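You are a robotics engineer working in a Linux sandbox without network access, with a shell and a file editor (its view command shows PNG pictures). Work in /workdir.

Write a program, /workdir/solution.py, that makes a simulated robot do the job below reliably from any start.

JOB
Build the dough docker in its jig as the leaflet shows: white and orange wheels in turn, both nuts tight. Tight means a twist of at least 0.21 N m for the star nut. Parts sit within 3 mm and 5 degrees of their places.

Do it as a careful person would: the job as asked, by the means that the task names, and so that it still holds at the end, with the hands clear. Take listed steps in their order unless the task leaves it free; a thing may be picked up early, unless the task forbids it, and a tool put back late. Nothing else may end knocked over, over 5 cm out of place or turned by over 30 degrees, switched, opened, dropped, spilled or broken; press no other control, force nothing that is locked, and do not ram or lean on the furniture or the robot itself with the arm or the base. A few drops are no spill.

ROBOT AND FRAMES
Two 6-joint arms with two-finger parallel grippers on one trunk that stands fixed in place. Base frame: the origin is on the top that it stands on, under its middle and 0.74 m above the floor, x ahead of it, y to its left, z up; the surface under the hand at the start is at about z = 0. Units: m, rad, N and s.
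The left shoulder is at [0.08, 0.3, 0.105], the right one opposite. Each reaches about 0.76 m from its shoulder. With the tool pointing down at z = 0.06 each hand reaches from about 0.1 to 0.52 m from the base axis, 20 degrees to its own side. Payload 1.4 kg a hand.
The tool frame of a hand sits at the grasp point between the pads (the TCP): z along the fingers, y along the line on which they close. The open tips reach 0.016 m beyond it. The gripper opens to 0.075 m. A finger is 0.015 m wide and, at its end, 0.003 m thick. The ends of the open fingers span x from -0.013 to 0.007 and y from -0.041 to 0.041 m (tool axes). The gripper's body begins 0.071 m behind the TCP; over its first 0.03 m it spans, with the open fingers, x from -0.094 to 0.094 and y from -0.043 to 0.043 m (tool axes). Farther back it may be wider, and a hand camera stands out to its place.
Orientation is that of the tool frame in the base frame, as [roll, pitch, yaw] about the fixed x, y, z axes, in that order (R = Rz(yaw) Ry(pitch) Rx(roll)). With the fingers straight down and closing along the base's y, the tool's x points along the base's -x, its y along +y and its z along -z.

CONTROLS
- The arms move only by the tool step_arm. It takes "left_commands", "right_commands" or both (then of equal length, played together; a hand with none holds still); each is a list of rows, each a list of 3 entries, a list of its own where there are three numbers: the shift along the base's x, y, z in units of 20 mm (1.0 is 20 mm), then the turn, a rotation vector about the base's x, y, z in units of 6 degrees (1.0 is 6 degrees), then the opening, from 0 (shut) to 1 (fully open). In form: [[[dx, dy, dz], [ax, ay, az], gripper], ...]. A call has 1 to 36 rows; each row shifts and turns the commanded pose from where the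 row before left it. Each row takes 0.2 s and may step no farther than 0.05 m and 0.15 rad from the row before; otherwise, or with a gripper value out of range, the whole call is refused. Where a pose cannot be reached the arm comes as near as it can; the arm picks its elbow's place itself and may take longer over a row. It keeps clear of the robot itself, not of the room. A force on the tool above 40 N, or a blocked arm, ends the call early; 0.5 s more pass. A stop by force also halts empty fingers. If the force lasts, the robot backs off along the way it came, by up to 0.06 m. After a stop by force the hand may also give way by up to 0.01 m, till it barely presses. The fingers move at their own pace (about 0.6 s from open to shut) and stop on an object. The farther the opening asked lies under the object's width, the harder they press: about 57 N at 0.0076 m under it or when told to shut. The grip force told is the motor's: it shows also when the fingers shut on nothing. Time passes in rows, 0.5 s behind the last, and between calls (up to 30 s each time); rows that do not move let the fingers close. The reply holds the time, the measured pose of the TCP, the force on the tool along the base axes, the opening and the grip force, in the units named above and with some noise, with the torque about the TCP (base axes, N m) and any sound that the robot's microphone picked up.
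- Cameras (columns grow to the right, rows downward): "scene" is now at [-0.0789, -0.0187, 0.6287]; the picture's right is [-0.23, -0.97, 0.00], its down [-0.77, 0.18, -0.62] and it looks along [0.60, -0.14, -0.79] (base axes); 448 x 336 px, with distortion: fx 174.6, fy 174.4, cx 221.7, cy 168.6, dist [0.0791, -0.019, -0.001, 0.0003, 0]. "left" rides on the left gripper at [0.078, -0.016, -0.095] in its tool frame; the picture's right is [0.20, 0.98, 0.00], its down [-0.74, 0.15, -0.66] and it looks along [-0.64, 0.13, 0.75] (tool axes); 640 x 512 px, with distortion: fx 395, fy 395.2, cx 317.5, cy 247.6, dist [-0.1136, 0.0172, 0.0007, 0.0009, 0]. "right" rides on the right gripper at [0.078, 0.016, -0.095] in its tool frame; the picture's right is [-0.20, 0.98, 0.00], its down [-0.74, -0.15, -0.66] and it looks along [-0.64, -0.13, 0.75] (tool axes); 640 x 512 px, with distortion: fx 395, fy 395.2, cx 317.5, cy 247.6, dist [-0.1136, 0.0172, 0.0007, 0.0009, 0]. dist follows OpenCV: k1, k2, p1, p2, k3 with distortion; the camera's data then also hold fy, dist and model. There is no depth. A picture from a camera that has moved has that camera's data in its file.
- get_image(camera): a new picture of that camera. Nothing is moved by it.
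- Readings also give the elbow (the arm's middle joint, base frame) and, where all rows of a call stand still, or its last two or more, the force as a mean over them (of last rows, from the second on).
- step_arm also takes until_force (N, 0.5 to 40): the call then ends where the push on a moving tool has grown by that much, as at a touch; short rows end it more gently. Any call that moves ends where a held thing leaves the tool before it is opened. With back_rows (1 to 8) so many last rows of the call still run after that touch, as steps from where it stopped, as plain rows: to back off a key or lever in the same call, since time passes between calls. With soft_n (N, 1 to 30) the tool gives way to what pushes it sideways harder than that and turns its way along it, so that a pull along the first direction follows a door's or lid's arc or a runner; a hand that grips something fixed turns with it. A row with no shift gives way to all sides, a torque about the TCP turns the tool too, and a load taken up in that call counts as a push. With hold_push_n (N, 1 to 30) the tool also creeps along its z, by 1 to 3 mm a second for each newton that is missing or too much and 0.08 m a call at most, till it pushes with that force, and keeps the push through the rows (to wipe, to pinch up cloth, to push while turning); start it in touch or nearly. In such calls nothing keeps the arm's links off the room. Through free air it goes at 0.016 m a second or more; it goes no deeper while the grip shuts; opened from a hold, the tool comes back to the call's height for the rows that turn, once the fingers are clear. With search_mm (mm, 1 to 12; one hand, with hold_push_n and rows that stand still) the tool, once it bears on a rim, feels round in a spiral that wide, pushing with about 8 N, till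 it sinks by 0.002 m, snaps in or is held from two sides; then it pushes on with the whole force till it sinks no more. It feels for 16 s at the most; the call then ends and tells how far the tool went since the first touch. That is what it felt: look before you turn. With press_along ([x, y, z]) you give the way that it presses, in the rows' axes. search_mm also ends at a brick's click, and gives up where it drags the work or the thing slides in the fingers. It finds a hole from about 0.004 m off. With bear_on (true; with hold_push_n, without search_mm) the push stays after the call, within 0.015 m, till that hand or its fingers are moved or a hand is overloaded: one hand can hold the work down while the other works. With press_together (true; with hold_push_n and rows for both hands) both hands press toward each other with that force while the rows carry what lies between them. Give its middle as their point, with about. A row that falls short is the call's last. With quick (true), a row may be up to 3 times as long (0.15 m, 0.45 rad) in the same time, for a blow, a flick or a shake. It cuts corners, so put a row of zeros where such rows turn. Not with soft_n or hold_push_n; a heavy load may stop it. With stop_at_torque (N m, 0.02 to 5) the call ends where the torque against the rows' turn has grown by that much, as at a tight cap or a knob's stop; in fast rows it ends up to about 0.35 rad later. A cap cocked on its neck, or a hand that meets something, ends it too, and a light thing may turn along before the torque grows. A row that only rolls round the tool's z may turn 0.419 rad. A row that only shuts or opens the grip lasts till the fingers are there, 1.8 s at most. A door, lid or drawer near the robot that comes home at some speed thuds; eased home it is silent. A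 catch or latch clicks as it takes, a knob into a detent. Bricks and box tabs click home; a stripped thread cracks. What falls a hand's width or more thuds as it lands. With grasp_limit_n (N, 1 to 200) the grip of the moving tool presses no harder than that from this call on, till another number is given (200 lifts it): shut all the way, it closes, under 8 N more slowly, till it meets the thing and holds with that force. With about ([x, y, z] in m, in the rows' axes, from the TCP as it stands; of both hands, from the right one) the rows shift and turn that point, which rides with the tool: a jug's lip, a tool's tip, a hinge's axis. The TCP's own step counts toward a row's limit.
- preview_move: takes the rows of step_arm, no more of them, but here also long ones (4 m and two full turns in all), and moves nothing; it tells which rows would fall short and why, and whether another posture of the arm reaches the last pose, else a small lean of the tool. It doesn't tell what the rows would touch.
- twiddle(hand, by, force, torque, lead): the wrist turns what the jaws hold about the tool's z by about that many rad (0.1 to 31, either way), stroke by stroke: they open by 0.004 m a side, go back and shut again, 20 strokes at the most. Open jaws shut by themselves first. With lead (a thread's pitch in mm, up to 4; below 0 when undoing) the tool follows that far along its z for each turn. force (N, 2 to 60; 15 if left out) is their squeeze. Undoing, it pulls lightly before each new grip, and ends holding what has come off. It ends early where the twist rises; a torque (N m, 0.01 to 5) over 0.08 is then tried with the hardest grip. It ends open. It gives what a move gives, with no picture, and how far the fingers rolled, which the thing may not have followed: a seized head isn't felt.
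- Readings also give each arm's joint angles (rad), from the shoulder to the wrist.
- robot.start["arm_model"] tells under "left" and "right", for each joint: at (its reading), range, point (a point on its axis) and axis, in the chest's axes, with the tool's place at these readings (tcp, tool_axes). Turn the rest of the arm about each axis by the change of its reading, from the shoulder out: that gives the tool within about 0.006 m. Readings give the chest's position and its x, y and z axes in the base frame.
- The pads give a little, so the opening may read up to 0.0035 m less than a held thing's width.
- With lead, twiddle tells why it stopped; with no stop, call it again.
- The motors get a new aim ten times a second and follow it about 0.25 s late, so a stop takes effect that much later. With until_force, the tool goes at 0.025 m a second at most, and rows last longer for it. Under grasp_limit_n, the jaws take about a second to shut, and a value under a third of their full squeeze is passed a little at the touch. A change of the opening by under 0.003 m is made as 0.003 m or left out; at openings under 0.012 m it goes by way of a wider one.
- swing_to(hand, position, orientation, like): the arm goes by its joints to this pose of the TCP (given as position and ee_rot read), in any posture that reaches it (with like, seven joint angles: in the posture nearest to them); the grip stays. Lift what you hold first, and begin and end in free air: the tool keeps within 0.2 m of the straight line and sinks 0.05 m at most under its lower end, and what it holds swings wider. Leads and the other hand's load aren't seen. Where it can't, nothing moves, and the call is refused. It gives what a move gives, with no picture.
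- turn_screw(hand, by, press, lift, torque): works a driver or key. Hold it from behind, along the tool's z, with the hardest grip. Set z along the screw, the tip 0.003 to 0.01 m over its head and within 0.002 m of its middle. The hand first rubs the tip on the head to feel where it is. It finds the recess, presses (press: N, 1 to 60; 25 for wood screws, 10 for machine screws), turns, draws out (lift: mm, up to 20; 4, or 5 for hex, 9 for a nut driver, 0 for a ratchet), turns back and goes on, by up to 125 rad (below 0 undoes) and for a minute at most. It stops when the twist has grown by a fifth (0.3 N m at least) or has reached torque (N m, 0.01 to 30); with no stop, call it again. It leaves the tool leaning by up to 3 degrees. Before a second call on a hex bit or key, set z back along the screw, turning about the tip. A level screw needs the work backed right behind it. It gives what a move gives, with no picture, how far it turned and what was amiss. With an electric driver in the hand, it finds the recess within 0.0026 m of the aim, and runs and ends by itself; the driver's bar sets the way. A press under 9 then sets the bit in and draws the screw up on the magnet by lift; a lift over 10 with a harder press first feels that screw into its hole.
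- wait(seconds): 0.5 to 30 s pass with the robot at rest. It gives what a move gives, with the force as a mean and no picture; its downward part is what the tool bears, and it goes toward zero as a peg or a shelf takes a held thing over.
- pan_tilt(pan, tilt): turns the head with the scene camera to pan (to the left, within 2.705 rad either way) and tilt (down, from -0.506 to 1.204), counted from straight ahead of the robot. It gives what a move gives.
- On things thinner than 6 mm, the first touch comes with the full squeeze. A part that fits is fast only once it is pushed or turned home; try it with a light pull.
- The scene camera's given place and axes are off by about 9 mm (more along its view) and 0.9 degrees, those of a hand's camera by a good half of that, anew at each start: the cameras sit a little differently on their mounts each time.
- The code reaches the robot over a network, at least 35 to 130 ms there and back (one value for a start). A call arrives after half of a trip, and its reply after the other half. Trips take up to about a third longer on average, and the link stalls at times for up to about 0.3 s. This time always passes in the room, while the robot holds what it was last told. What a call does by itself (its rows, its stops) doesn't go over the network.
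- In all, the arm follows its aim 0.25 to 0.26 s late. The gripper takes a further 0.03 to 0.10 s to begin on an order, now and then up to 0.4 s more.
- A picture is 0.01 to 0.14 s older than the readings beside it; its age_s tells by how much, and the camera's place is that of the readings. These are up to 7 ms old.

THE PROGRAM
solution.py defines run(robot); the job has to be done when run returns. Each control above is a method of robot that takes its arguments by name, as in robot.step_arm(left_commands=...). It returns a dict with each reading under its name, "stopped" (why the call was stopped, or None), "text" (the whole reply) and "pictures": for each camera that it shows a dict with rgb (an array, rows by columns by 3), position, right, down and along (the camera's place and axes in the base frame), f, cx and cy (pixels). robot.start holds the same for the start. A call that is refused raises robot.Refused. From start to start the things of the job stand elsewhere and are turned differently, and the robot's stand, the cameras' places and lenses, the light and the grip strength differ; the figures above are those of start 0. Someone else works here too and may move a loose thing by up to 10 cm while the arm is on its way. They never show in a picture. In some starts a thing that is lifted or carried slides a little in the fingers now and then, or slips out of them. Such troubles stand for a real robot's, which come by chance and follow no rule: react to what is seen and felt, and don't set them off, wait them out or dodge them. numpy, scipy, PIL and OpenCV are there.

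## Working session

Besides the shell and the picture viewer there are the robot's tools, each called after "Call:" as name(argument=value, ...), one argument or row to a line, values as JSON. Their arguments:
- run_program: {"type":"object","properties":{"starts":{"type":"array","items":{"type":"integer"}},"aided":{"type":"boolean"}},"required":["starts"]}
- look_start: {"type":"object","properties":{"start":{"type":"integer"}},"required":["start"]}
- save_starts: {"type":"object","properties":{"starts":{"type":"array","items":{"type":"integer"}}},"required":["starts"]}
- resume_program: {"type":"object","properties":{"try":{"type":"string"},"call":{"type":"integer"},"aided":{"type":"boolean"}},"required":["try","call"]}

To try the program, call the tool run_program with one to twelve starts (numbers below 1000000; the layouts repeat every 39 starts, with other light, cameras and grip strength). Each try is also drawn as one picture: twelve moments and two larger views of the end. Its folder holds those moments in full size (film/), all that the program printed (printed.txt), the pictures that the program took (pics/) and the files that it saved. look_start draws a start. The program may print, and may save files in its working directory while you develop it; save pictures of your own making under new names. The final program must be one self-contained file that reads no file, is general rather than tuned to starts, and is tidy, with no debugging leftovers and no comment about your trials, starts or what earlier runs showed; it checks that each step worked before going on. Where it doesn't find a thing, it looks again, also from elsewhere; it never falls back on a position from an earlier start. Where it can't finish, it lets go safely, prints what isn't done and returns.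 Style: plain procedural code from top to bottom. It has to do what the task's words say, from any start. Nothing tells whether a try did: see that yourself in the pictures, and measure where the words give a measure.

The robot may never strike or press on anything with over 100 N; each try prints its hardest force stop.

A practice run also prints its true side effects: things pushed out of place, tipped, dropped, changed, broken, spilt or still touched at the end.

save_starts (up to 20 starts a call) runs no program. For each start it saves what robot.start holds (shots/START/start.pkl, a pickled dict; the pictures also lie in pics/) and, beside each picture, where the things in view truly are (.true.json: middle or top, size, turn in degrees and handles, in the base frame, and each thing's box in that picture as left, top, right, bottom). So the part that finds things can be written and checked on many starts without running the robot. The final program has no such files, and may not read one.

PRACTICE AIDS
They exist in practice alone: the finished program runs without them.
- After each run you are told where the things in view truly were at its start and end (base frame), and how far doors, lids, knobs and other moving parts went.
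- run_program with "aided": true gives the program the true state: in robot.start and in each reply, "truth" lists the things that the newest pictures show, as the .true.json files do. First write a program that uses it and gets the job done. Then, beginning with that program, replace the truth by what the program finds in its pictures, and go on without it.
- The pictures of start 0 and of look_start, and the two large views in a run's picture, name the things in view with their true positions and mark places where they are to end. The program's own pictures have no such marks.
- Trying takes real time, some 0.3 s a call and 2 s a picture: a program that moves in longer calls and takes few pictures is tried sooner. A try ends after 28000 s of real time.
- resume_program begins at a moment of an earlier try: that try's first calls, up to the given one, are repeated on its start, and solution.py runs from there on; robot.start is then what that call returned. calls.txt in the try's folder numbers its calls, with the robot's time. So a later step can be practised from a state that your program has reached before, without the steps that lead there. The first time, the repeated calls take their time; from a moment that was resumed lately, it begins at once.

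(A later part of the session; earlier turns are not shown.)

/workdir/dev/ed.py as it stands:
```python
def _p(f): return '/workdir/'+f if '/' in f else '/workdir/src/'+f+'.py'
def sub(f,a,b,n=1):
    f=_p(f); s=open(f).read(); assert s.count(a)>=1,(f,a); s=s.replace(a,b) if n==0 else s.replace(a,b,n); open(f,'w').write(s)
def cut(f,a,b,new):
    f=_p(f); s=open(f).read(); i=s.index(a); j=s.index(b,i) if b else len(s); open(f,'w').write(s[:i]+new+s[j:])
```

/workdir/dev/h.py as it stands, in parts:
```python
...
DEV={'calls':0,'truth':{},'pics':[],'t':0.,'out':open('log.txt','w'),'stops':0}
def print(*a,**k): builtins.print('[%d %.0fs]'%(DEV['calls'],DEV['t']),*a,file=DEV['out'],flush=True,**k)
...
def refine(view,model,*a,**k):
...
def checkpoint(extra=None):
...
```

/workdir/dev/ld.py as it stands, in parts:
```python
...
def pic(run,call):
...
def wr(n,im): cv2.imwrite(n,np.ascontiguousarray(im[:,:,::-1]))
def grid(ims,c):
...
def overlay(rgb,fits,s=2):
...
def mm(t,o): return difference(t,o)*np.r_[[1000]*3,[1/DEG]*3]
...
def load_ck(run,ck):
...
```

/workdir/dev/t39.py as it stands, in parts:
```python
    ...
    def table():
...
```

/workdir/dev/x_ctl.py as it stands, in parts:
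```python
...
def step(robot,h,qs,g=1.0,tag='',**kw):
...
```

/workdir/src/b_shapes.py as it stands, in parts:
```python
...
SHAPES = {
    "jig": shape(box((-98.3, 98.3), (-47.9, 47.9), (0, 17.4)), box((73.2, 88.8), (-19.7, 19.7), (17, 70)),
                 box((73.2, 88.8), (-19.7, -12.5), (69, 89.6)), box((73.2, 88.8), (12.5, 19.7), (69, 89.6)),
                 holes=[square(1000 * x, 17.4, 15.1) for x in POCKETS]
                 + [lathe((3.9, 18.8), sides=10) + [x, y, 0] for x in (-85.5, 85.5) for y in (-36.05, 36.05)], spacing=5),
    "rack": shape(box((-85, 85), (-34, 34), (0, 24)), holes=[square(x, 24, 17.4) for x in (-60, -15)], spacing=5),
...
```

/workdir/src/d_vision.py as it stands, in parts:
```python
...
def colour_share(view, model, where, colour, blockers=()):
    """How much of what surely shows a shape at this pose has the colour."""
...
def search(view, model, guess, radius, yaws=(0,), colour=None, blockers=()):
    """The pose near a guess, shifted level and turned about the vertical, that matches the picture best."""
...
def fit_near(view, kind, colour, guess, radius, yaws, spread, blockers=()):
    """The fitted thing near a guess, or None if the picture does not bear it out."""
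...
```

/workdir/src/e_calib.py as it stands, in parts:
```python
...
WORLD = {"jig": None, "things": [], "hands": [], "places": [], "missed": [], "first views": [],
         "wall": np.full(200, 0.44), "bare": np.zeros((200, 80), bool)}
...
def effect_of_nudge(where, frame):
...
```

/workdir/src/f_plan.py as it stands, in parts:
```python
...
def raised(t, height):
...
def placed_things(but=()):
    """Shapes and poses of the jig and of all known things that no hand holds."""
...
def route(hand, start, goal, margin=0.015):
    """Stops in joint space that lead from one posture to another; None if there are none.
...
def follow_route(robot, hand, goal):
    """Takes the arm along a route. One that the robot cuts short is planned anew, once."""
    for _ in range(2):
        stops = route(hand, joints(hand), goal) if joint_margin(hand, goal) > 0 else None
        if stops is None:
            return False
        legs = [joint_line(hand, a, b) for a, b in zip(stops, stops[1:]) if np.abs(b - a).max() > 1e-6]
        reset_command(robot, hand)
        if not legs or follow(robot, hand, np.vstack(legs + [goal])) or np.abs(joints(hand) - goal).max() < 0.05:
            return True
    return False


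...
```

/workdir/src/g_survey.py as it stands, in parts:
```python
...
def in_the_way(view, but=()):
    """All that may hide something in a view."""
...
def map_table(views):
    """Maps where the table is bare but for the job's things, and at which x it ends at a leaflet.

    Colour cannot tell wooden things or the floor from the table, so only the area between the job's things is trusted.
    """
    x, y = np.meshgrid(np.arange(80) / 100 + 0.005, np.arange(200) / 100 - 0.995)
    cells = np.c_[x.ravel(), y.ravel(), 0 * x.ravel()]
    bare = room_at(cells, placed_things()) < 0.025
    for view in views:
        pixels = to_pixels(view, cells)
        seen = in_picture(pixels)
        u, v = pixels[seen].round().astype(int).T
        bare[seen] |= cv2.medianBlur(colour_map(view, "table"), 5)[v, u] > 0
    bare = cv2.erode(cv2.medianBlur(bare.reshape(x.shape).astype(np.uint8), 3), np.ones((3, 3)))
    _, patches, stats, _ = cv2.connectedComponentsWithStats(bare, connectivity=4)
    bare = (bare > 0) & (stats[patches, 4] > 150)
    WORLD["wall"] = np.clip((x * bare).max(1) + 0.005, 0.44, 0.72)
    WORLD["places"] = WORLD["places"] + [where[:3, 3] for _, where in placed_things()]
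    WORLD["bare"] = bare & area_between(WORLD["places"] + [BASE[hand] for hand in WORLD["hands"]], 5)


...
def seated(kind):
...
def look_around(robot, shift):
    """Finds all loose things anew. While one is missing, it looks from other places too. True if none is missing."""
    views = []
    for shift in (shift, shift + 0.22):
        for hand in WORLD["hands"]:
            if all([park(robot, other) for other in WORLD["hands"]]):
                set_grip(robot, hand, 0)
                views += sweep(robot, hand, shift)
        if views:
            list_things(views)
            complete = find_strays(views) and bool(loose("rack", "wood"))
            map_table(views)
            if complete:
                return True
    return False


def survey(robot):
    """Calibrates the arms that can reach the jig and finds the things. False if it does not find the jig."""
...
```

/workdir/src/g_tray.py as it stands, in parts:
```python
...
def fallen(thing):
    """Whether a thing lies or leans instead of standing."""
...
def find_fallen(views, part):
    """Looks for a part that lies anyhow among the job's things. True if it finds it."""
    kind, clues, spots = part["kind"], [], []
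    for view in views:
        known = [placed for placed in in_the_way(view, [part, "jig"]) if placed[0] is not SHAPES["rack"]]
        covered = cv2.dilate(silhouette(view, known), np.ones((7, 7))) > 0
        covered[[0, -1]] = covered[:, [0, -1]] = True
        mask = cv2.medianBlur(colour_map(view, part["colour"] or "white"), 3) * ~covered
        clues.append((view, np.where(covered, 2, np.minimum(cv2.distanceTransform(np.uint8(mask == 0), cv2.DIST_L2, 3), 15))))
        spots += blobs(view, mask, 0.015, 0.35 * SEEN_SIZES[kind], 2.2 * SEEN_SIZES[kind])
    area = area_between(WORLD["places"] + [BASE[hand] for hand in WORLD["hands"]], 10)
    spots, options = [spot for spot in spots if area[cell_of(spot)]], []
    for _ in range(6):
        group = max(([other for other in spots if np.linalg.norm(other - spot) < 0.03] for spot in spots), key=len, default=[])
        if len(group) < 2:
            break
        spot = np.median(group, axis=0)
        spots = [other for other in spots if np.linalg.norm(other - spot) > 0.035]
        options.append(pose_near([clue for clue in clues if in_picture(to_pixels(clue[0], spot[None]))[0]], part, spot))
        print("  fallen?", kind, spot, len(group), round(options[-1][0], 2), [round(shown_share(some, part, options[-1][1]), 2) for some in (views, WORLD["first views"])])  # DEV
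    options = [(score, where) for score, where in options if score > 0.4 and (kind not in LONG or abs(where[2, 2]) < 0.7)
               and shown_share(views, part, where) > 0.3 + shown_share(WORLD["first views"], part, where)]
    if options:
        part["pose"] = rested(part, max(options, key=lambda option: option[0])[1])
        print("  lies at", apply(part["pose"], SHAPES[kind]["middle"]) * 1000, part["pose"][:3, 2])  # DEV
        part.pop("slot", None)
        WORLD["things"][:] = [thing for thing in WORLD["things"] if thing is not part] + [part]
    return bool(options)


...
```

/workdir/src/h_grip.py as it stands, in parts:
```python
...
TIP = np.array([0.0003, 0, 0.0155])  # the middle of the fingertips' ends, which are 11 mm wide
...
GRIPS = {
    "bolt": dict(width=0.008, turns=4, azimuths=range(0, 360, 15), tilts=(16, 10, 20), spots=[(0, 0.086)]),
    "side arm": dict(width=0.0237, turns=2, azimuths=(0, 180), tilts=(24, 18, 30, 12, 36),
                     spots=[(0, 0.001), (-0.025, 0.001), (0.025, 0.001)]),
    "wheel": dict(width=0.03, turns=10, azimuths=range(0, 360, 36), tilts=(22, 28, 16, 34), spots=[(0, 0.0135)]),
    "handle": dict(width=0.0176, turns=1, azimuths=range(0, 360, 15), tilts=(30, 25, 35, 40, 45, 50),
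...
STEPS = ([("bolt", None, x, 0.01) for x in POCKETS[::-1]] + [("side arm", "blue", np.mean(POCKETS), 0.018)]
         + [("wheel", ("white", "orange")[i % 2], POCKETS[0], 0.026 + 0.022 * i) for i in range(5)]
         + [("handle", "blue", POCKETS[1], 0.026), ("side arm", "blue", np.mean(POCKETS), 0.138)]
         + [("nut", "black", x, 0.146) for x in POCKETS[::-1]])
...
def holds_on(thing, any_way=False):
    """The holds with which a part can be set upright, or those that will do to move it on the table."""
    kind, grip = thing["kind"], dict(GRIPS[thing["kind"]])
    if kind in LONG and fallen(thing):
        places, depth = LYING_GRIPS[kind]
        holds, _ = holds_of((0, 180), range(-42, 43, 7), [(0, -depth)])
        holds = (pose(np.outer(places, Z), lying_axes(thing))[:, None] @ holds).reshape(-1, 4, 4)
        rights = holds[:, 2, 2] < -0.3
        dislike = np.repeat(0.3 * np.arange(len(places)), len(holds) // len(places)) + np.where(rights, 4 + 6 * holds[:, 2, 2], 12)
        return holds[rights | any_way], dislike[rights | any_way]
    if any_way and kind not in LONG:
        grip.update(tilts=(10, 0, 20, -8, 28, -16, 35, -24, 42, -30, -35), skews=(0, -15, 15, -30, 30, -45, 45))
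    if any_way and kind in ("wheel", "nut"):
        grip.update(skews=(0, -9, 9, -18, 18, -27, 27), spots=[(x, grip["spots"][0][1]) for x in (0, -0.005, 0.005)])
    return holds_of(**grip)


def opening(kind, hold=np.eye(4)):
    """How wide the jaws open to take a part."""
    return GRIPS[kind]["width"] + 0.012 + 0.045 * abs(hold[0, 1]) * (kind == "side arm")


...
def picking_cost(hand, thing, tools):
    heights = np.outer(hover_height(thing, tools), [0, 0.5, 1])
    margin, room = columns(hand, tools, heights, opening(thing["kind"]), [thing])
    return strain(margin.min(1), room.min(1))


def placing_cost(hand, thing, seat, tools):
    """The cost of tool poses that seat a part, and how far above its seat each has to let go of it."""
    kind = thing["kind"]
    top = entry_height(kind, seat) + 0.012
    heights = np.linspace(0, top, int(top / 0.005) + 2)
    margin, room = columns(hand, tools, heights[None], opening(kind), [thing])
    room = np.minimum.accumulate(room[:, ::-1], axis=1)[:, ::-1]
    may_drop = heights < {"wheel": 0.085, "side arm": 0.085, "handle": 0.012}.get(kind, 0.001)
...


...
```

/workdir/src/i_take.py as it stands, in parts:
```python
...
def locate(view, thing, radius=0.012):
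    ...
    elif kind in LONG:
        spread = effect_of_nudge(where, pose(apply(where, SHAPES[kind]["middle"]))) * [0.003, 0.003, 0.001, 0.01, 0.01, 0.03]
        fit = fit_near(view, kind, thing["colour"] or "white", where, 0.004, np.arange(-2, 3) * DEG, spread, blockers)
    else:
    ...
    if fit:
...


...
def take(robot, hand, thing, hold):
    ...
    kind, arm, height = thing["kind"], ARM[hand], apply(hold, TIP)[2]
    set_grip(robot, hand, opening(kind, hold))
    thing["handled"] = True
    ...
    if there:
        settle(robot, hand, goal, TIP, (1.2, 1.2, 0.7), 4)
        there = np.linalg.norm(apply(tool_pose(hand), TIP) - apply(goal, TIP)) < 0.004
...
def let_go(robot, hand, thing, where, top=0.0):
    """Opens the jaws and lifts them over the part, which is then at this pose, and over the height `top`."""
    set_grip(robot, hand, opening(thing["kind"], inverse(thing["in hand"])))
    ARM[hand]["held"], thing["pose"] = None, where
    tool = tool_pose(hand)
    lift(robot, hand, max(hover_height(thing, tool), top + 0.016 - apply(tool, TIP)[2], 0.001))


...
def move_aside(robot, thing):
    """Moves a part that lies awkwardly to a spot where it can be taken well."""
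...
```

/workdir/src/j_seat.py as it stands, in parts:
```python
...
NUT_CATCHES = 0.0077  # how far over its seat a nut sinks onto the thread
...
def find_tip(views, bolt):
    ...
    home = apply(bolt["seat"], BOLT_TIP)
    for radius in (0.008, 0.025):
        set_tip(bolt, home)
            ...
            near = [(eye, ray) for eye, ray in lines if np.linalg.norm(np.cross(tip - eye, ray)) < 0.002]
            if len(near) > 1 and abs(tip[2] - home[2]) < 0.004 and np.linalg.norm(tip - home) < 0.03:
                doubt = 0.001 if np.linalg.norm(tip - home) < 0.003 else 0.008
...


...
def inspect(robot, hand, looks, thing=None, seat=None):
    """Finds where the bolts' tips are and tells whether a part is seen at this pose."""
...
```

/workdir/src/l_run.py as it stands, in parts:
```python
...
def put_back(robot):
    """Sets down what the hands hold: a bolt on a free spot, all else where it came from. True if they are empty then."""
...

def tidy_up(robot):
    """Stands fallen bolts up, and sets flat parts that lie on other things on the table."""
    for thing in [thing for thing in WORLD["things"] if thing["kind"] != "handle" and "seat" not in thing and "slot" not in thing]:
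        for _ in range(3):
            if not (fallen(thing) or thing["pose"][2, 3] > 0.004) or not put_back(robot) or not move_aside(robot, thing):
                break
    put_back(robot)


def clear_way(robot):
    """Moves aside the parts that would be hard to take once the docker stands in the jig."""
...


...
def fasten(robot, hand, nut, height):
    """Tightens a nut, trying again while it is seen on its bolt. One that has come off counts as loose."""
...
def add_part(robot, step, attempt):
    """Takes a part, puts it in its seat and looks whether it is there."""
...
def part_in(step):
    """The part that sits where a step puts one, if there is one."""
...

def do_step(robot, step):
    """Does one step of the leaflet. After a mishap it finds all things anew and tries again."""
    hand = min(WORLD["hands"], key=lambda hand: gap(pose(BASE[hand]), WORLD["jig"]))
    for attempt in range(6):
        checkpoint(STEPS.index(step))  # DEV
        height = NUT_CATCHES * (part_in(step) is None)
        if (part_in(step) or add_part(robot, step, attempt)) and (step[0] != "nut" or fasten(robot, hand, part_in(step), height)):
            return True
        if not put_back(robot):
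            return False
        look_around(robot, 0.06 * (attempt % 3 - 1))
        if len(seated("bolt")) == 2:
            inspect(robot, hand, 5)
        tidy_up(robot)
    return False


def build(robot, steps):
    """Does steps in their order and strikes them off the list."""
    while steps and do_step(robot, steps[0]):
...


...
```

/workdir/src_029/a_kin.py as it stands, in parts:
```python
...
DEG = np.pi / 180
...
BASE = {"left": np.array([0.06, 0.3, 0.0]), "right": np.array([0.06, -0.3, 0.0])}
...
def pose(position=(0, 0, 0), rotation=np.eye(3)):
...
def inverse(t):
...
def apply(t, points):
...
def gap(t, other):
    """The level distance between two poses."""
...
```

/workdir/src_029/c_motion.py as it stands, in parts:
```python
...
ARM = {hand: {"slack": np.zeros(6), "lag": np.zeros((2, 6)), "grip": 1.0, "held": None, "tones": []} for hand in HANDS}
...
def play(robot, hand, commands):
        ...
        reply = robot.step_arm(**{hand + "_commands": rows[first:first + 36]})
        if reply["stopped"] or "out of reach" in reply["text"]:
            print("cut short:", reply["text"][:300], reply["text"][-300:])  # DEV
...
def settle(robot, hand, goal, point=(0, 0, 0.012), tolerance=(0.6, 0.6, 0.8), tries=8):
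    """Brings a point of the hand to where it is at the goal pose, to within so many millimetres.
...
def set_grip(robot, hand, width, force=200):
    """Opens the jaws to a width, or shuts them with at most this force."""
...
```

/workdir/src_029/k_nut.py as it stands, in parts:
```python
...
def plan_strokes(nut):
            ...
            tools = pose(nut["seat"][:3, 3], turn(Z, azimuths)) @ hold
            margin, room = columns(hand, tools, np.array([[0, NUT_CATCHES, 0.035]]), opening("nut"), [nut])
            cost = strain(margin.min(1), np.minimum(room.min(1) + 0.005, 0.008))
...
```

```bash
cd /workdir && cat src/d_vision.py; sed -n 40,80p dev/ld.py
```

```text
# ---------------------------------------------------------------- seeing

MOUNT = {"left": pose([0.0778, -0.0161, -0.0946], turn(Z, 78.3 * DEG) @ turn(X, -41.03 * DEG)),
         "right": pose([0.0779, 0.0161, -0.0952], turn(Z, 101.7 * DEG) @ turn(X, -41.03 * DEG))}
# Colours relative to the table's, as logarithms of red / green, green / blue and green.
COLOURS = {"table": [(0, 0, 0.2), (0, 0, -0.1), (0, 0.05, -0.45)], "white": [(-0.14, -0.26, 0.2), (-0.14, -0.26, -0.15)],
           "orange": [(0.44, 0.43, -0.5)], "blue": [(-0.58, -0.8, -0.55)],
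           "black": [(-0.15, -0.3, -0.8), (-0.15, -0.3, -1.3)], "brown": [(0.1, -0.17, -0.9)], "wood": [(0.14, 0.1, -0.3)]}
PREPARED = {}


def mount(hand):
    return nudged(MOUNT[hand], ERRORS[hand][3])


def place_view(view):
    hand = view["hand"]
    view["tool"] = forward(hand, view["motors"] + link_errors(hand, view["motors"], view["slack"]))
    view["camera"] = view["tool"] @ mount(hand)


def to_pixels(view, points):
    """Pixels of points given in the base frame; far outside the picture if they are out of sight."""
    local = apply(inverse(view["camera"]), points)
    depth = np.maximum(local[:, 2], 1e-4)
    x, y = local[:, 0] / depth, local[:, 1] / depth
    r = np.minimum(x * x + y * y, 3)
    k1, k2, p1, p2 = view["dist"][:4]
    scale = 1 + k1 * r + k2 * r * r
    return np.c_[x * scale + 2 * p1 * x * y + p2 * (r + 2 * x * x),
                 y * scale + p1 * (r + 2 * y * y) + 2 * p2 * x * y] * view["lens"][[0, 1], [0, 1]] + view["lens"][:2, 2]


def on_level(view, pixels, height):
    """Where the rays through pixels meet a level plane; NaN above the horizon."""
    flat = cv2.undistortPoints(np.array(pixels, float).reshape(-1, 1, 2), view["lens"], view["dist"])[:, 0]
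    rays = np.c_[flat, np.ones(len(flat))] @ view["camera"][:3, :3].T
    reach = (height - view["camera"][2, 3]) / rays[:, 2]
    return view["camera"][:3, 3] + rays * np.where(reach > 0, reach, np.nan)[:, None]


def in_picture(pixels, border=4):
    return ((pixels > border) & (pixels < np.array([639, 511]) - border)).all(1)


def tones_of(view):
    smooth = np.log(cv2.GaussianBlur(np.asarray(view["rgb"], np.float32), (0, 0), 1.14) + 3)
    return np.dstack([smooth[..., 0] - smooth[..., 1], smooth[..., 1] - smooth[..., 2], smooth[..., 1]])


def table_tone(view):
    """The colour that the table has in most pictures of this view's camera."""
    return np.median(ARM[view["hand"]]["tones"], axis=0).astype(np.float32)


def make_view(hand, picture):
    arm = ARM[hand]
    camera = pose(picture["position"], Rotation.from_matrix(
        np.array([picture["right"], picture["down"], picture["along"]]).T).as_matrix())
    view = {"hand": hand, "motors": backward(hand, camera @ inverse(MOUNT[hand]), as_read=True), "rgb": picture["rgb"],
            "slack": arm["slack"].copy(), "width": arm["width"], "dist": np.array(picture["dist"], float), "sightings": [],
            "lens": np.array([[picture["f"], 0, picture["cx"]], [0, picture["fy"], picture["cy"]], [0, 0, 1]])}
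    place_view(view)
    sample = tones_of(view)[::4, ::4].reshape(-1, 3)
    woody = sample[(sample[:, 0] + sample[:, 1] > 0.3) & (sample[:, 1] > 0.18) & (sample[:, 1] < 0.75)]
    woody = woody[woody[:, 2] >= np.median(woody[:, 2]) - 0.15] if len(woody) else sample
    if len(woody) > 2500 or not arm["tones"]:
        arm["tones"].append(np.median(woody, axis=0))
    return view


def prepared(view):
    """A view's picture evened out for brightness, and how clear its edges are for eight directions of their normal."""
    if PREPARED.get("view") is not view:
        image = np.sqrt((cv2.GaussianBlur(np.asarray(view["rgb"], np.float32), (0, 0), 0.7) + 3) / np.exp(table_tone(view)[2]))
        dx, dy = (cv2.Sobel(cv2.GaussianBlur(image, (0, 0), 1.0), -1, *order) / 8 for order in ((1, 0), (0, 1)))
        xx, xy, yy = (dx * dx).sum(2), (dx * dy).sum(2), (dy * dy).sum(2)
        maps = []
        for angle in np.arange(8) * np.pi / 8:
            c, s = np.cos(angle, dtype=np.float32), np.sin(angle, dtype=np.float32)
            across = c * c * xx + 2 * c * s * xy + s * s * yy
            maps.append(np.maximum(3 * across - 2 * (xx + yy), 0) / (xx + yy + np.float32(0.02 ** 2)))
        PREPARED.update(view=view, image=image, edges=np.array(maps))
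    return PREPARED


def unhidden(view, model, where, points, blockers):
    """Which points of a shape at a pose are in sight of the camera."""
    eye = view["camera"][:3, 3]
    world = apply(where, points)
    keep = in_picture(to_pixels(view, world))
    for other, place, margin in [(model, where, -0.0003)] + [(*blocker, 0.0012) for blocker in blockers]:
        back = inverse(place)
        keep[keep] = ~hidden(other, apply(back, eye), apply(back, world[keep]), margin)
    return keep


def visible_edges(view, model, where, blockers):
    """The edge points that show in a view. Their last column tells which of them lie on the outline."""
    edges = model["edges"]
    rays = apply(inverse(where), view["camera"][:3, 3]) - edges[:, :3]
    rays /= np.linalg.norm(rays, axis=1)[:, None]
    one, other = (rays * edges[:, 6:9]).sum(1), (rays * edges[:, 9:12]).sum(1)
    drawn = (one * other < 0) | (edges[:, 12] > 0) & (np.minimum(one, other) > 0.2)
    edges = np.c_[edges, one * other < 0][drawn & (np.abs((rays * edges[:, 3:6]).sum(1)) < 0.95)]
    return edges[unhidden(view, model, where, edges[:, :3], blockers)]


def edge_pixels(view, where, edges):
    """Pixels and outward normals of edge points. Blur draws an outline in by a fifth of a pixel."""
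    pixels, along, outward = (to_pixels(view, apply(where, edges[:, :3] + 1e-4 * step))
                              for step in (0, edges[:, 3:6], edges[:, 6:9] + edges[:, 9:12]))
    normals = (along - pixels)[:, ::-1] * [-1, 1] / np.linalg.norm(along - pixels, axis=1)[:, None]
    normals[((outward - pixels) * normals).sum(1) < 0] *= -1
    return pixels - 0.2 * normals * edges[:, -1:], normals


def nearest_edges(view, pixels, normals, reach):
    """Offset along each normal to the likeliest edge in the picture, and that edge's clearness (0 to 1)."""
    offsets = np.arange(-np.ceil(2 * reach) - 1, np.ceil(2 * reach) + 1.1, 0.5)
    line = pixels[:, None] + offsets[:, None] * normals[:, None]
    image = prepared(view)["image"]
    profile = sum(cv2.remap(image, (line + side * normals[:, None, ::-1] * [-1, 1]).astype(np.float32), None,
                            cv2.INTER_LINEAR, borderMode=cv2.BORDER_REPLICATE) for side in (-1, 0, 1)) / 3
    slope = np.linalg.norm(profile[:, 2:] - profile[:, :-2], axis=2)
    left, middle, right = slope[:, :-2], slope[:, 1:-1], slope[:, 2:]
    peak = offsets[2:-2] + 0.25 * (left - right) / np.minimum(left - 2 * middle + right, -1e-9)
    clear = np.where((middle >= left) & (middle >= right), middle ** 2 / (middle ** 2 + 0.035 ** 2), 0)
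    pick = np.arange(len(pixels)), (clear * np.sqrt(middle) * np.exp(-0.5 * (peak / reach) ** 2)).argmax(1)
    return np.where(clear[pick] > 0, peak[pick], 0), clear[pick]


def refine(view, model, where, expected, spread, blockers=(), reach=3.0, swell=0.0):
    """Fits a shape's edges to the picture. The columns of `spread` are ways in which it may be off the expected pose.

    The whole outline may seem swollen or shrunk by about `swell` pixels.
    """
    prior = np.linalg.inv(spread @ spread.T)
    for reach in np.geomspace(reach, 0.9, 7):
        edges = visible_edges(view, model, where, blockers)
        if len(edges) < 12:
            return None
        pixels, normals = edge_pixels(view, where, edges)
        offsets, clear = nearest_edges(view, pixels, normals, reach)
        moves = [np.tile(axis, (len(edges), 1)) for axis in np.eye(3)] + [np.cross(a, edges[:, :3]) for a in np.eye(3)]
        moved = np.array([to_pixels(view, apply(where, edges[:, :3] + 1e-5 * move)) for move in [0] + moves])
        slopes = ((moved[1:] - moved[0]) * normals).sum(2).T / 1e-5
        trust = clear * np.where(edges[:, 2] < 0.0005, 0.15, 1) / 0.7 ** 2
        misses, swelling = offsets, swell * edges[:, -1]
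        for _ in range(3):
            weights = trust / (1 + (misses / (0.7 * reach)) ** 2) ** 2
            shared = weights * swelling / (1 + weights @ swelling ** 2)
            weighted = weights[:, None] * (slopes - np.outer(swelling, shared @ slopes))
            information, pull = weighted.T @ slopes, weighted.T @ offsets
            step = np.linalg.solve(information + prior, pull + prior @ difference(where, expected))
            misses = offsets - slopes @ step
            misses -= swelling * (shared @ misses)
        where = nudged(where, step)
    return {"pose": where, "information": information, "pull": pull - information @ step, "count": len(edges),
            "debug": (pixels, normals, misses, clear, edges), "slopes": slopes,  # DEV
            "score": np.mean(clear * (np.abs(misses) < 1.0))}


def colour_map(view, colour):
    if "colours" not in view:
        tones = tones_of(view) - table_tone(view)
        gaps = [np.min([((tones - np.float32(c)) ** 2) @ np.float32([1, 1, 0.12]) for c in shades], axis=0)
                for shades in COLOURS.values()]
        view["colours"] = np.argmin(gaps, axis=0).astype(np.uint8)
    return (view["colours"] == list(COLOURS).index(colour)).astype(np.float32)


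def silhouette(view, placed):
    """The pixels that shapes at their poses cover."""
    mask = np.zeros((512, 640), np.uint8)
    for model, where in placed:
        for corners in model["solids"]:
            outline = np.clip(to_pixels(view, apply(where, corners)), -5000, 5000)
            cv2.fillConvexPoly(mask, cv2.convexHull(outline.round().astype(np.int32)), 1)
    return mask


def colour_share(view, model, where, colour, blockers=()):
    """How much of what surely shows a shape at this pose has the colour."""
    points = model["skin"][unhidden(view, model, where, model["skin"], blockers)]
    u, v = to_pixels(view, apply(where, points)).round().astype(int).T
    shown = colour_map(view, colour)[v, u][cv2.erode(silhouette(view, [(model, where)]), np.ones((7, 7)))[v, u] > 0]
    return shown.sum() / (len(shown) + 2)


def search(view, model, guess, radius, yaws=(0,), colour=None, blockers=()):
    """The pose near a guess, shifted level and turned about the vertical, that matches the picture best."""
    centre = apply(guess, model["skin"].mean(0))
    spot = to_pixels(view, centre[None])
    reach = int(min(radius * view["lens"][0, 0] / np.linalg.norm(centre - view["camera"][:3, 3]), 70)) + 1
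    maps = prepared(view)["edges"]
    if colour:
        maps = maps * (0.3 + 0.7 * cv2.dilate(colour_map(view, colour), np.ones((5, 5))))
    maps = np.pad(maps, ((0, 0), (reach, reach), (reach, reach)))
    best = (0, None)
    for yaw in yaws:
        where = pose(centre) @ pose(rotation=turn(Z, yaw)) @ pose(-centre) @ guess
        edges = visible_edges(view, model, where, blockers)
        if len(edges) < 12:
            continue
        pixels, normals = edge_pixels(view, where, edges[::1 + len(edges) // 150])
        bins = np.round(np.arctan2(normals[:, 1], normals[:, 0]) * 8 / np.pi).astype(int) % 8
        votes = sum(maps[b, v:v + 2 * reach + 1, u:u + 2 * reach + 1] for b, (u, v) in zip(bins, pixels.round().astype(int)))
        votes = cv2.GaussianBlur(votes, (0, 0), 0.8) / (len(pixels) + 10)
        _, score, _, shift = cv2.minMaxLoc(votes)
        if score > best[0]:
            rays = on_level(view, np.vstack([spot, spot + shift - reach]), centre[2])
            best = (score, pose(rays[1] - rays[0]) @ where)
    return best[1] if best[1] is not None and np.isfinite(best[1]).all() else None


def blobs(view, mask, height, least, most):
    """Middles (at a height) of the patches in a mask that are between `least` and `most` square millimetres big."""
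    _, _, stats, middles = cv2.connectedComponentsWithStats(mask.astype(np.uint8))
    found = []
    for area, spot in zip(stats[1:, 4], on_level(view, middles, height)[1:]):
        size = area * (1000 * np.linalg.norm(spot - view["camera"][:3, 3]) / view["lens"][0, 0]) ** 2
        if least < size < most and 0 < spot[0] < 0.68 and abs(spot[1]) < 0.9:
            found.append(spot)
    return found


# For each kind: middle height, apparent size (mm2), yaws to try (degrees), search radius.
LOOKS = {"jig": (0.02, 17000, range(-45, 46, 3), 0.06), "rack": (0.02, 11000, range(-45, 46, 3), 0.06),
         "side arm": (0.006, 1900, range(-90, 90, 6), 0.015), "wheel": (0.014, 1100, range(0, 36, 6), 0.008),
         "nut": (0.012, 750, range(0, 60, 15), 0.006)}
KINDS = (("wheel", "white"), ("wheel", "orange"), ("side arm", "blue"), ("nut", "black"))


def standing(sink, lean):
    """How far a thing on the table may lie from a first guess."""
    return np.diag([0.02, 0.02, sink, lean, lean, 0.3])


def fit_near(view, kind, colour, guess, radius, yaws, spread, blockers=()):
    """The fitted thing near a guess, or None if the picture does not bear it out."""
    model = SHAPES[kind]
    where = search(view, model, guess, radius, yaws, colour, blockers)
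    fit = None if where is None else refine(view, model, where, where, spread, blockers, 3 + 250 * min(spread[2, 2], 0.02))
    if fit and fit["score"] > 0.5 and colour_share(view, model, fit["pose"], colour, blockers) > 0.5:
        return dict(fit, kind=kind, colour=colour)
    return None


def detect(view, kind, colour, spread, blockers=()):
    """All things of a kind that stand on the table in this view."""
    height, size, yaws, radius = LOOKS[kind]
    middle = SHAPES[kind]["skin"].mean(0) * [1, 1, 0]
    mask = cv2.morphologyEx(colour_map(view, colour), cv2.MORPH_OPEN, np.ones((5, 5)))
    fits = [fit_near(view, kind, colour, pose(spot * [1, 1, 0] - middle), radius, np.array(yaws) * DEG, spread, blockers)
            for spot in blobs(view, mask, height, 0.4 * size, 2.2 * size)]
    return [fit for fit in fits if fit]
    arm,w,vs,_,_=pickle.load(open(f'/workdir/runs/{run}/ck_{ck}.pkl','rb')); WORLD.update(w); VIEWS[:]=vs; V=[]
    for h in HANDS: ARM[h].clear(); ARM[h].update(arm[h]); e=ARM[h].pop('errors'); ERRORS[h][:]=0; ERRORS[h][:len(e)]=e
    for p in pickle.load(open(f'/workdir/runs/{run}/log.pkl','rb')):
        if keep(p):
            a=ARM[p['hand']]; a['slack']=p['slack']; a['width']=p['width']; v=make_view(p['hand'],p['pic']); v['log']=p; V.append(v)
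    return V
def mm(t,o): return difference(t,o)*np.r_[[1000]*3,[1/DEG]*3]
def show_cal():
    sd=np.sqrt(np.diag(np.linalg.inv(WORLD['normal'])))
    for i,h in enumerate(HANDS):
        if not ERRORS[h].any(): continue
        e=ERRORS[h]; s=sd[30*i:30*i+30].reshape(5,6); print(h,'off',e[0]/DEG,s[0]/DEG,'flex',e[1]/DEG,'bl',e[2]/DEG,'mount',e[3,:3]*1000,s[3,:3]*1000,e[3,3:]/DEG,'foot',e[4,:3]*1000,e[4,3:5]/DEG)
    print('jig',WORLD['jig'][:2,3]*1000,heading(WORLD['jig'])/DEG,np.array([s.get('surprise',-1) for v in VIEWS for s in v['sightings'] if s['of jig']]).round())
def load_ck(run,ck):
    arm,w,vs,_,x=pickle.load(open(f'/workdir/runs/{run}/ck_{ck}.pkl','rb')); WORLD.update(w); VIEWS[:]=vs
    for h in HANDS: ARM[h].clear(); ARM[h].update(arm[h]); ARM[h].setdefault('tones',[ARM[h].get('table')]*5); ERRORS[h][:]=ARM[h].pop('errors')
    return x
```

```bash
cd /workdir && cat > dev/t96.py <<'E'
exec(open('/workdir/dev/ld.py').read())
import re
ims=[]
for run in sys.argv[1:]:
    L=open(f'runs/{run}/log.txt').read(); cks=sorted(int(f.split('_')[-1][:-4]) for f in glob.glob(f'runs/{run}/ck_*.pkl'))
    for c in [int(x) for x in re.findall(r'\[(\d+) \d+s\] located bolt None',L)][:3]:
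        ck=[k for k in cks if k>=c][0]; load_ck(run,ck); v=pic(run,c)
        for b in [t for t in WORLD['things'] if t['kind']=='bolt' and fallen(t)]:
            where=b['pose']; blockers=in_the_way(v,[b]); model=SHAPES['bolt']
            spread = effect_of_nudge(where, pose(apply(where, model["middle"]))) * [0.003, 0.003, 0.001, 0.01, 0.01, 0.03]
            w=search(v,model,where,0.004,np.arange(-2,3)*DEG,'white',blockers)
            if w is None: print(run,c,'no search'); continue
            f=refine(v,model,w,w,spread,blockers,3.25)
            T=[(np.array(t['centre'])*1000,t['yaw'],t['tilt']) for t in v['log']['truth'] or [] if t['name']=='long bolt' and t['tilt']>40]
            print(run,c,'score %.2f'%f['score'],'share %.2f %.2f'%(colour_share(v,model,where,'white',blockers),colour_share(v,model,f['pose'],'white',blockers)),mm(where,f['pose']),apply(where,model['middle'])*1000,T)
            ims.append(cv2.resize(overlay(np.array(v['rgb']),[f],2)[::-1,::-1],None,fx=.5,fy=.5,interpolation=cv2.INTER_AREA))
wr('t96.png',grid(ims[:6],3))
E
python3 dev/t96.py 033_start18 033_start26 033_start1 033_start2 033_start10
```

```text
033_start18 356 score 0.33 share 0.74 0.95 [-1.41  0.19 -5.77 -0.04  0.34 -0.01] [280.   160.     7.11] [(array([284., 161.,   6.]), -123.0, 91)]
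033_start18 396 score 0.37 share 0.95 0.98 [-0.69  0.27 -6.11 -0.05  0.33 -0.01] [280.   160.     7.11] [(array([284., 161.,   6.]), -123.0, 91)]
033_start18 636 score 0.41 share 0.87 0.98 [-1.1   1.44 -0.51 -0.29 -0.2  -0.  ] [277.93 163.49   7.17] [(array([284., 161.,   6.]), -123.0, 91)]
033_start26 538 score 0.41 share 0.70 0.70 [-5.75  4.97  6.91  1.46  2.59 -0.58] [365.02 -49.15  16.11] [(array([363., -53.,  15.]), 139.0, 99)]
033_start26 542 score 0.39 share 0.76 0.74 [-2.56  3.22  6.02  1.19  2.12 -0.31] [365.02 -49.15  16.11] [(array([363., -53.,  15.]), 139.0, 99)]
033_start1 471 score 0.15 share 0.06 0.73 [ 1.89 -1.43  2.11  1.67  1.15 -0.02] [160.    40.     9.87] [(array([162.,  39.,   6.]), 110.0, 91)]
033_start1 475 score 0.43 share 0.05 0.92 [ 4.3  -6.02  4.17 -0.62 -0.51  0.02] [160.    40.     9.87] [(array([162.,  39.,   6.]), 110.0, 91)]
033_start1 553 score 0.49 share 0.84 0.91 [ 1.64 -3.09  4.45 -1.15 -0.9   0.11] [154.53  37.92   8.52] [(array([162.,  39.,   6.]), 110.0, 91)]
033_start2 241 score 0.22 share 0.26 0.24 [ 0.37 -5.84 -1.6  -1.86 -0.05  0.02] [381.44 490.26  26.87] [(array([359., 518.,  15.]), -45.0, 99)]
033_start10 338 score 0.26 share 0.65 0.86 [ 1.66  0.2   9.98 -0.25 -2.36 -0.03] [ 299.75 -268.57    7.17] [(array([ 294., -274.,    6.]), -97.0, 91)]
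033_start10 377 score 0.29 share 0.84 0.77 [ 2.81  0.57  7.69 -0.12 -2.46  0.09] [ 299.75 -268.57    7.17] [(array([ 294., -274.,    6.]), -97.0, 91)]
```

View /workdir/t96.png

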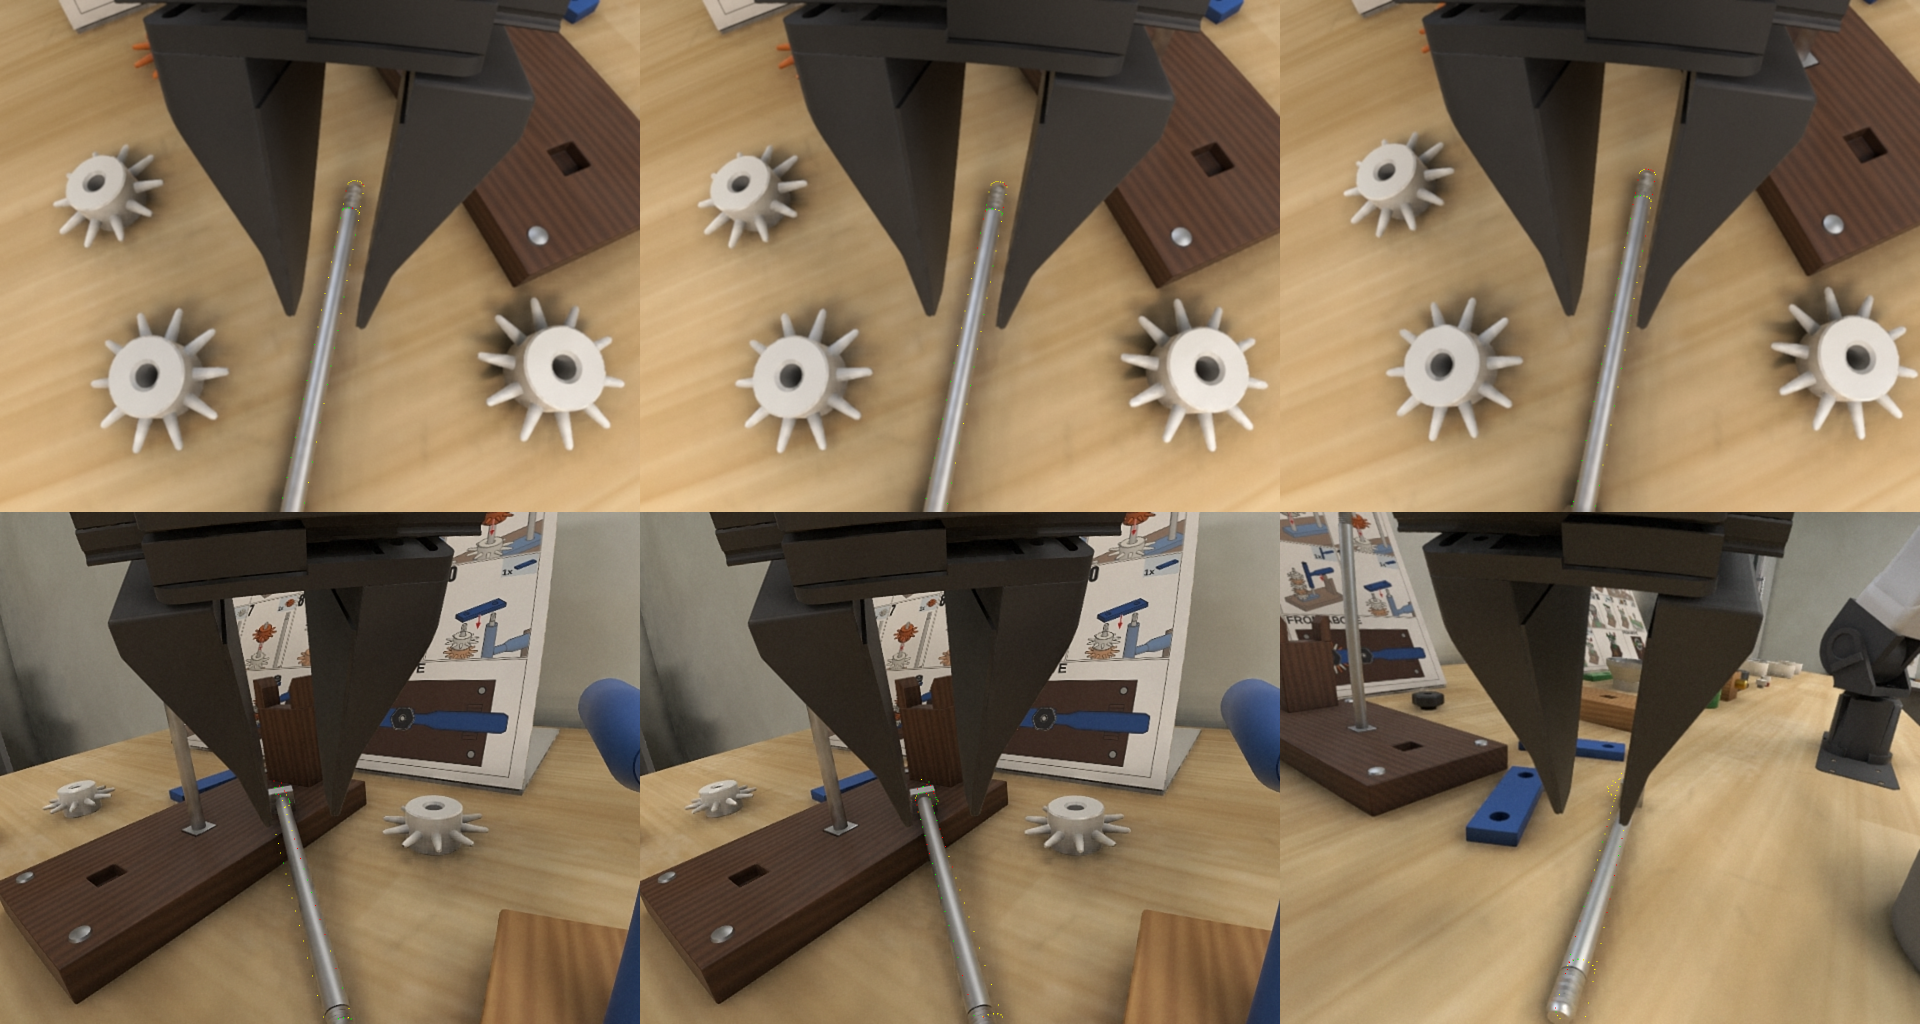

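```bash
cd /workdir && cat runs/02[6-9]*/log.txt runs/03*/log.txt | grep -a '!! stopped' | sed 's/^[^!]*//; s/[0-9.]\+/N/g' | cut -c1-200 | sort | uniq -c | sort -rn | head; cat runs/02[6-9]*/log.txt runs/03*/log.txt | grep -a 'cut short' | wc -l; cat runs/02[6-9]*/log.txt runs/03*/log.txt | grep -a -i 'out of reach' | sed 's/[0-9.]\+/N/g' | cut -c1-260 | sort | uniq -c | sort -rn | head
```

```text
      8 !! stopped stopped in row N (right hand): the force on the tool passed its limit at N N (the readings are from after the stop); the commanded pose is now the measured one
      6 !! stopped stopped in row N (right hand): the held thing left the tool; the commanded pose is now the measured one
      6 !! stopped in row N (right hand): the held thing left the tool; the commanded pose is now the measured one
      2 !! stopped stopped in row N (left hand): the held thing left the tool; the commanded pose is now the measured one
      2 !! stopped in row N (left hand): the held thing left the tool; the commanded pose is now the measured one
25
      5 left_elbow: [-N, N, N hand out of reach, approached as far as the arm can: row N (row N: the arm would meet the other arm; short by N m and N rad)
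      1 left_elbow: [-N, N, hand out of reach, approached as far as the arm can: row N (row N: the arm would meet the other arm; short by N m and N rad)
      1 left_elbow: [-N, N,  hand out of reach, approached as far as the arm can: row N (row N: the arm would meet the other arm; short by N m and N rad)
      1 [N Ns] ['right hand out of reach, approached as far as the arm can: row N (row N: the arm would meet the other arm; short by N m and N rad)'] [N, N, N, N, N, N, -N]
```

```bash
cd /workdir && cp -r src src_033 && python3 - <<'E'
exec(open('/workdir/dev/ed.py').read())
sub('g_survey','''[where[:3, 3] for _, where in placed_things()]''','''[where[:3, 3] for _, where in placed_things() if where[2, 2] > 0.999]''')
sub('g_tray','> 0.3 + shown_share','> 0.35 + shown_share')
sub('d_vision','''def fit_near(view, kind, colour, guess, radius, yaws, spread, blockers=()):''','''def fit_near(view, kind, colour, guess, radius, yaws, spread, blockers=(), least=0.5):''')
sub('d_vision','''if fit and fit["score"] > 0.5 and colour_share''','''if fit and fit["score"] > least and colour_share''')
sub('i_take','''np.arange(-2, 3) * DEG, spread, blockers)''','''np.arange(-2, 3) * DEG, spread, blockers, 0.1)''')
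sub('h_grip','''def opening(kind, hold=np.eye(4)):
    """How wide the jaws open to take a part."""
    return GRIPS[kind]["width"] + 0.012 + 0.045 * abs(hold[0, 1]) * (kind == "side arm")''','''def opening(thing, hold=np.eye(4)):
    """How wide the jaws open to take a part."""
    more = {"side arm": 0.045 * abs(hold[0, 1]), "bolt": 0.008 * fallen(thing)}.get(thing["kind"], 0)
    return GRIPS[thing["kind"]]["width"] + 0.012 + more''')
sub('h_grip','opening(thing["kind"]), [thing])','opening(thing), [thing])')
sub('h_grip','heights[None], opening(kind), [thing])','heights[None], opening(thing), [thing])')
sub('i_take','opening(kind, hold)','opening(thing, hold)',0)
sub('i_take','''    set_grip(robot, hand, opening(thing["kind"], inverse(thing["in hand"])))
    ARM[hand]["held"], thing["pose"] = None, where
''','''    ARM[hand]["held"], thing["pose"] = None, where
    set_grip(robot, hand, opening(thing, inverse(thing["in hand"])))
''')
sub('k_nut','opening("nut")','opening(nut)')
sub('i_take','''        settle(robot, hand, goal, TIP, (1.2, 1.2, 0.7), 4)''','''        settle(robot, hand, raised(goal, -0.001 * fallen(thing)), TIP, (1.2, 1.2, 0.7), 4)''')
sub('h_grip','''        dislike = np.repeat(0.3 * np.arange(len(places)), len(holds) // len(places)) + np.where(rights, 4 + 6 * holds[:, 2, 2], 12)
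''','''        along = np.repeat(places, len(holds) // len(places))
        dislike = np.where(rights, 4 + 6 * holds[:, 2, 2] + 30 * np.abs(along - places[0]), 6 + 60 * along)
''')
sub('c_motion','''        if reply["stopped"] or "out of reach" in reply["text"]:''','''        arm["stopped"] = reply["stopped"]
        if reply["stopped"] or "out of reach" in reply["text"]:''')
sub('f_plan','''    """Takes the arm along a route. One that the robot cuts short is planned anew, once."""''','''    """Takes the arm along a route. If the arm falls short without having met anything, it is planned anew, once."""''')
sub('f_plan','''< 0.05:
            return True
    return False''','''< 0.05:
            return True
        if ARM[hand]["stopped"]:
            break
    return False''')
sub('j_seat','for radius in (0.008, 0.025):','for radius in (0.008, 0.032):')
sub('j_seat','np.linalg.norm(tip - home) < 0.03:','np.linalg.norm(tip - home) < 0.035:')
cut('l_run','def tidy_up','def clear_way','''def tidy_up(robot):
    """Stands fallen bolts up, and sets flat parts that lie on other things on the table. False if that goes wrong."""
    for thing in [thing for thing in WORLD["things"] if thing["kind"] != "handle" and not {"seat", "slot"} & set(thing)]:
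        for _ in range(3):
            if (fallen(thing) or thing["pose"][2, 3] > 0.004) and not move_aside(robot, thing):
                return False
    return True


''')
cut('l_run','def do_step','def build','''def do_step(robot, step):
    """Does one step of the leaflet. After a mishap it finds all things anew and tries again."""
    hand = min(WORLD["hands"], key=lambda hand: gap(pose(BASE[hand]), WORLD["jig"]))
    for attempt in range(9):
        checkpoint(STEPS.index(step))  # DEV
        height = NUT_CATCHES * (part_in(step) is None)
        ready = tidy_up(robot) or attempt % 3 == 2 and put_back(robot)
        added = ready and (part_in(step) or add_part(robot, step, attempt))
        if added and (step[0] != "nut" or fasten(robot, hand, part_in(step), height)):
            return True
        if not put_back(robot):
            return False
        look_around(robot, 0.06 * (attempt % 3 - 1))
        if len(seated("bolt")) == 2:
            inspect(robot, hand, 5)
    return False


''')
E
grep -n 'opening(' src/*.py dev/t*.py | cut -c1-150; cat dev/t56.py
```

```text
src/h_grip.py:76:def opening(thing, hold=np.eye(4)):
src/h_grip.py:112:    margin, room = columns(hand, tools, heights, opening(thing), [thing])
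src/h_grip.py:121:    margin, room = columns(hand, tools, heights[None], opening(thing), [thing])
src/i_take.py:128:    set_grip(robot, hand, opening(thing, hold))
src/i_take.py:144:        set_grip(robot, hand, opening(thing, hold))
src/i_take.py:161:    set_grip(robot, hand, opening(thing, inverse(thing["in hand"])))
src/k_nut.py:16:            margin, room = columns(hand, tools, np.array([[0, NUT_CATCHES, 0.035]]), opening(nut), [nut])
dev/t57.py:5:    m,r=columns(h,tools,np.outer(hover_height(t,tools),[0,.5,1]),opening(t['kind']),[t]); m=m.min(1); r=r.min(1)
dev/t59.py:5:    m,r=columns(h,tools,np.outer(hover_height(t,tools),[0,.5,1]),opening(t['kind']),[t])
exec(open('/workdir/dev/ld.py').read())
L=pickle.load(open('dev/layouts.pkl','rb')); RACK0=list(IN_RACK)
def setup(s):
    l=L[s]; WORLD['jig']=l['jig'].copy(); y=l['jig'][1,3]; y=min((-.07,.03,.33,.43),key=lambda v:abs(v-y)); y=-.07 if s in(16,22) else y; WORLD['jig'][:2,3]=.3735,y; T=WORLD['things']; T.clear(); WORLD['wall'][:]=0.7
    WORLD['wall'][int((y+1-.2)*100):int((y+1+.2)*100)]=max(l['leaf']['centre'][0]-.09,max([t['centre'][0]+.03 for t in l['things'] if t['name'] in('side arm','pin wheel','star nut') and abs(t['centre'][1]-y)<.22])) if l['leaf'] else .545
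    WORLD['hands']=[h for h in HANDS if np.linalg.norm(WORLD['jig'][:3,3]-BASE[h])<.6]
    for h in HANDS: ARM[h]['motors']=PARKED[h]; ARM[h]['width']=.04; ARM[h]['held']=None
    B=sorted([t for t in l['things'] if t['name']=='long bolt'],key=lambda t:t['centre'][0]); R=pose([*B[0]['centre'][:2],0],turn(Z,(B[0]['yaw']+90)*DEG))@pose([.06,0,0])
    T.append(dict(kind='rack',colour='wood',pose=R)); T+=[dict(x,pose=R@x['slot']) for x in RACK0]
    for t in l['things']:
        k={'side arm':'side arm','pin wheel':'wheel','star nut':'nut'}.get(t['name'])
        if k: T.append(dict(kind=k,colour=None,pose=pose([*t['centre'][:2],0],turn(Z,t['yaw']*DEG))))
    WORLD['places']=[w[:3,3] for _,w in placed_things()]; WORLD['bare']=area_between(WORLD['places']+[BASE[h] for h in WORLD['hands']],5)
tilt=lambda H:np.arcsin(H[2,0])/-DEG
def aside(t):
    c2,h2,hold2=choose_any_grip(t); p=t['pose'][:2,3].copy()
    if not np.isfinite(c2): return '[%s NOGRIP %.2f %.2f]'%(t['kind'][0],*p)
    sp=choose_spot(h2,t,hold2)
    if sp is not None: t['pose']=sp
    return '[%s%s%.0f/%.0f%s]'%(t['kind'][0],h2[0].upper(),tilt(hold2),c2,'' if sp is not None else 'NOSPOT')
if __name__=='__main__':
  for s in map(int,sys.argv[1:]):
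    setup(s); out=[]; t0=time.time()
    for t in WORLD['things'][4:]:
        if cost_beside_stack(t)>AWKWARD: out.append(aside(t))
    for kind,col,x,z in STEPS:
        seat=WORLD['jig']@pose([x,0,z]); c=[t for t in WORLD['things'] if t['kind']==kind and 'seat' not in t]
        if not c: WORLD['things'].append(dict(kind=kind,pose=seat,seat=seat)); out.append('-'); continue
        cost,h,hold,t=min([(*choose_grip(t,seat),t) for t in c[:2]],key=lambda o:o[0]); pre=''
        if cost>2*AWKWARD and 'slot' not in t: pre=aside(t); cost,h,hold=choose_grip(t,seat)
        if np.isfinite(cost):
            t['in hand']=inverse(hold); ARM[h]['held']=t; r=choose_turn(h,seat); ARM[h]['held']=None
            out.append(pre+'%s%s%.0f/%.0f'%(kind[0],h[0].upper(),tilt(hold),cost)+('d%.0f'%(r[1]*1000) if r[1] else ''))
        else: out.append(pre+'%s!!!(%.2f %.2f %.0f)'%(kind[0],*t['pose'][:2,3],heading(t['pose'])/DEG))
        t['pose']=seat; t['seat']=seat
    print(s,'%.2f'%WORLD['jig'][1,3],' '.join(out),'%.0fs'%(time.time()-t0),flush=True)
```

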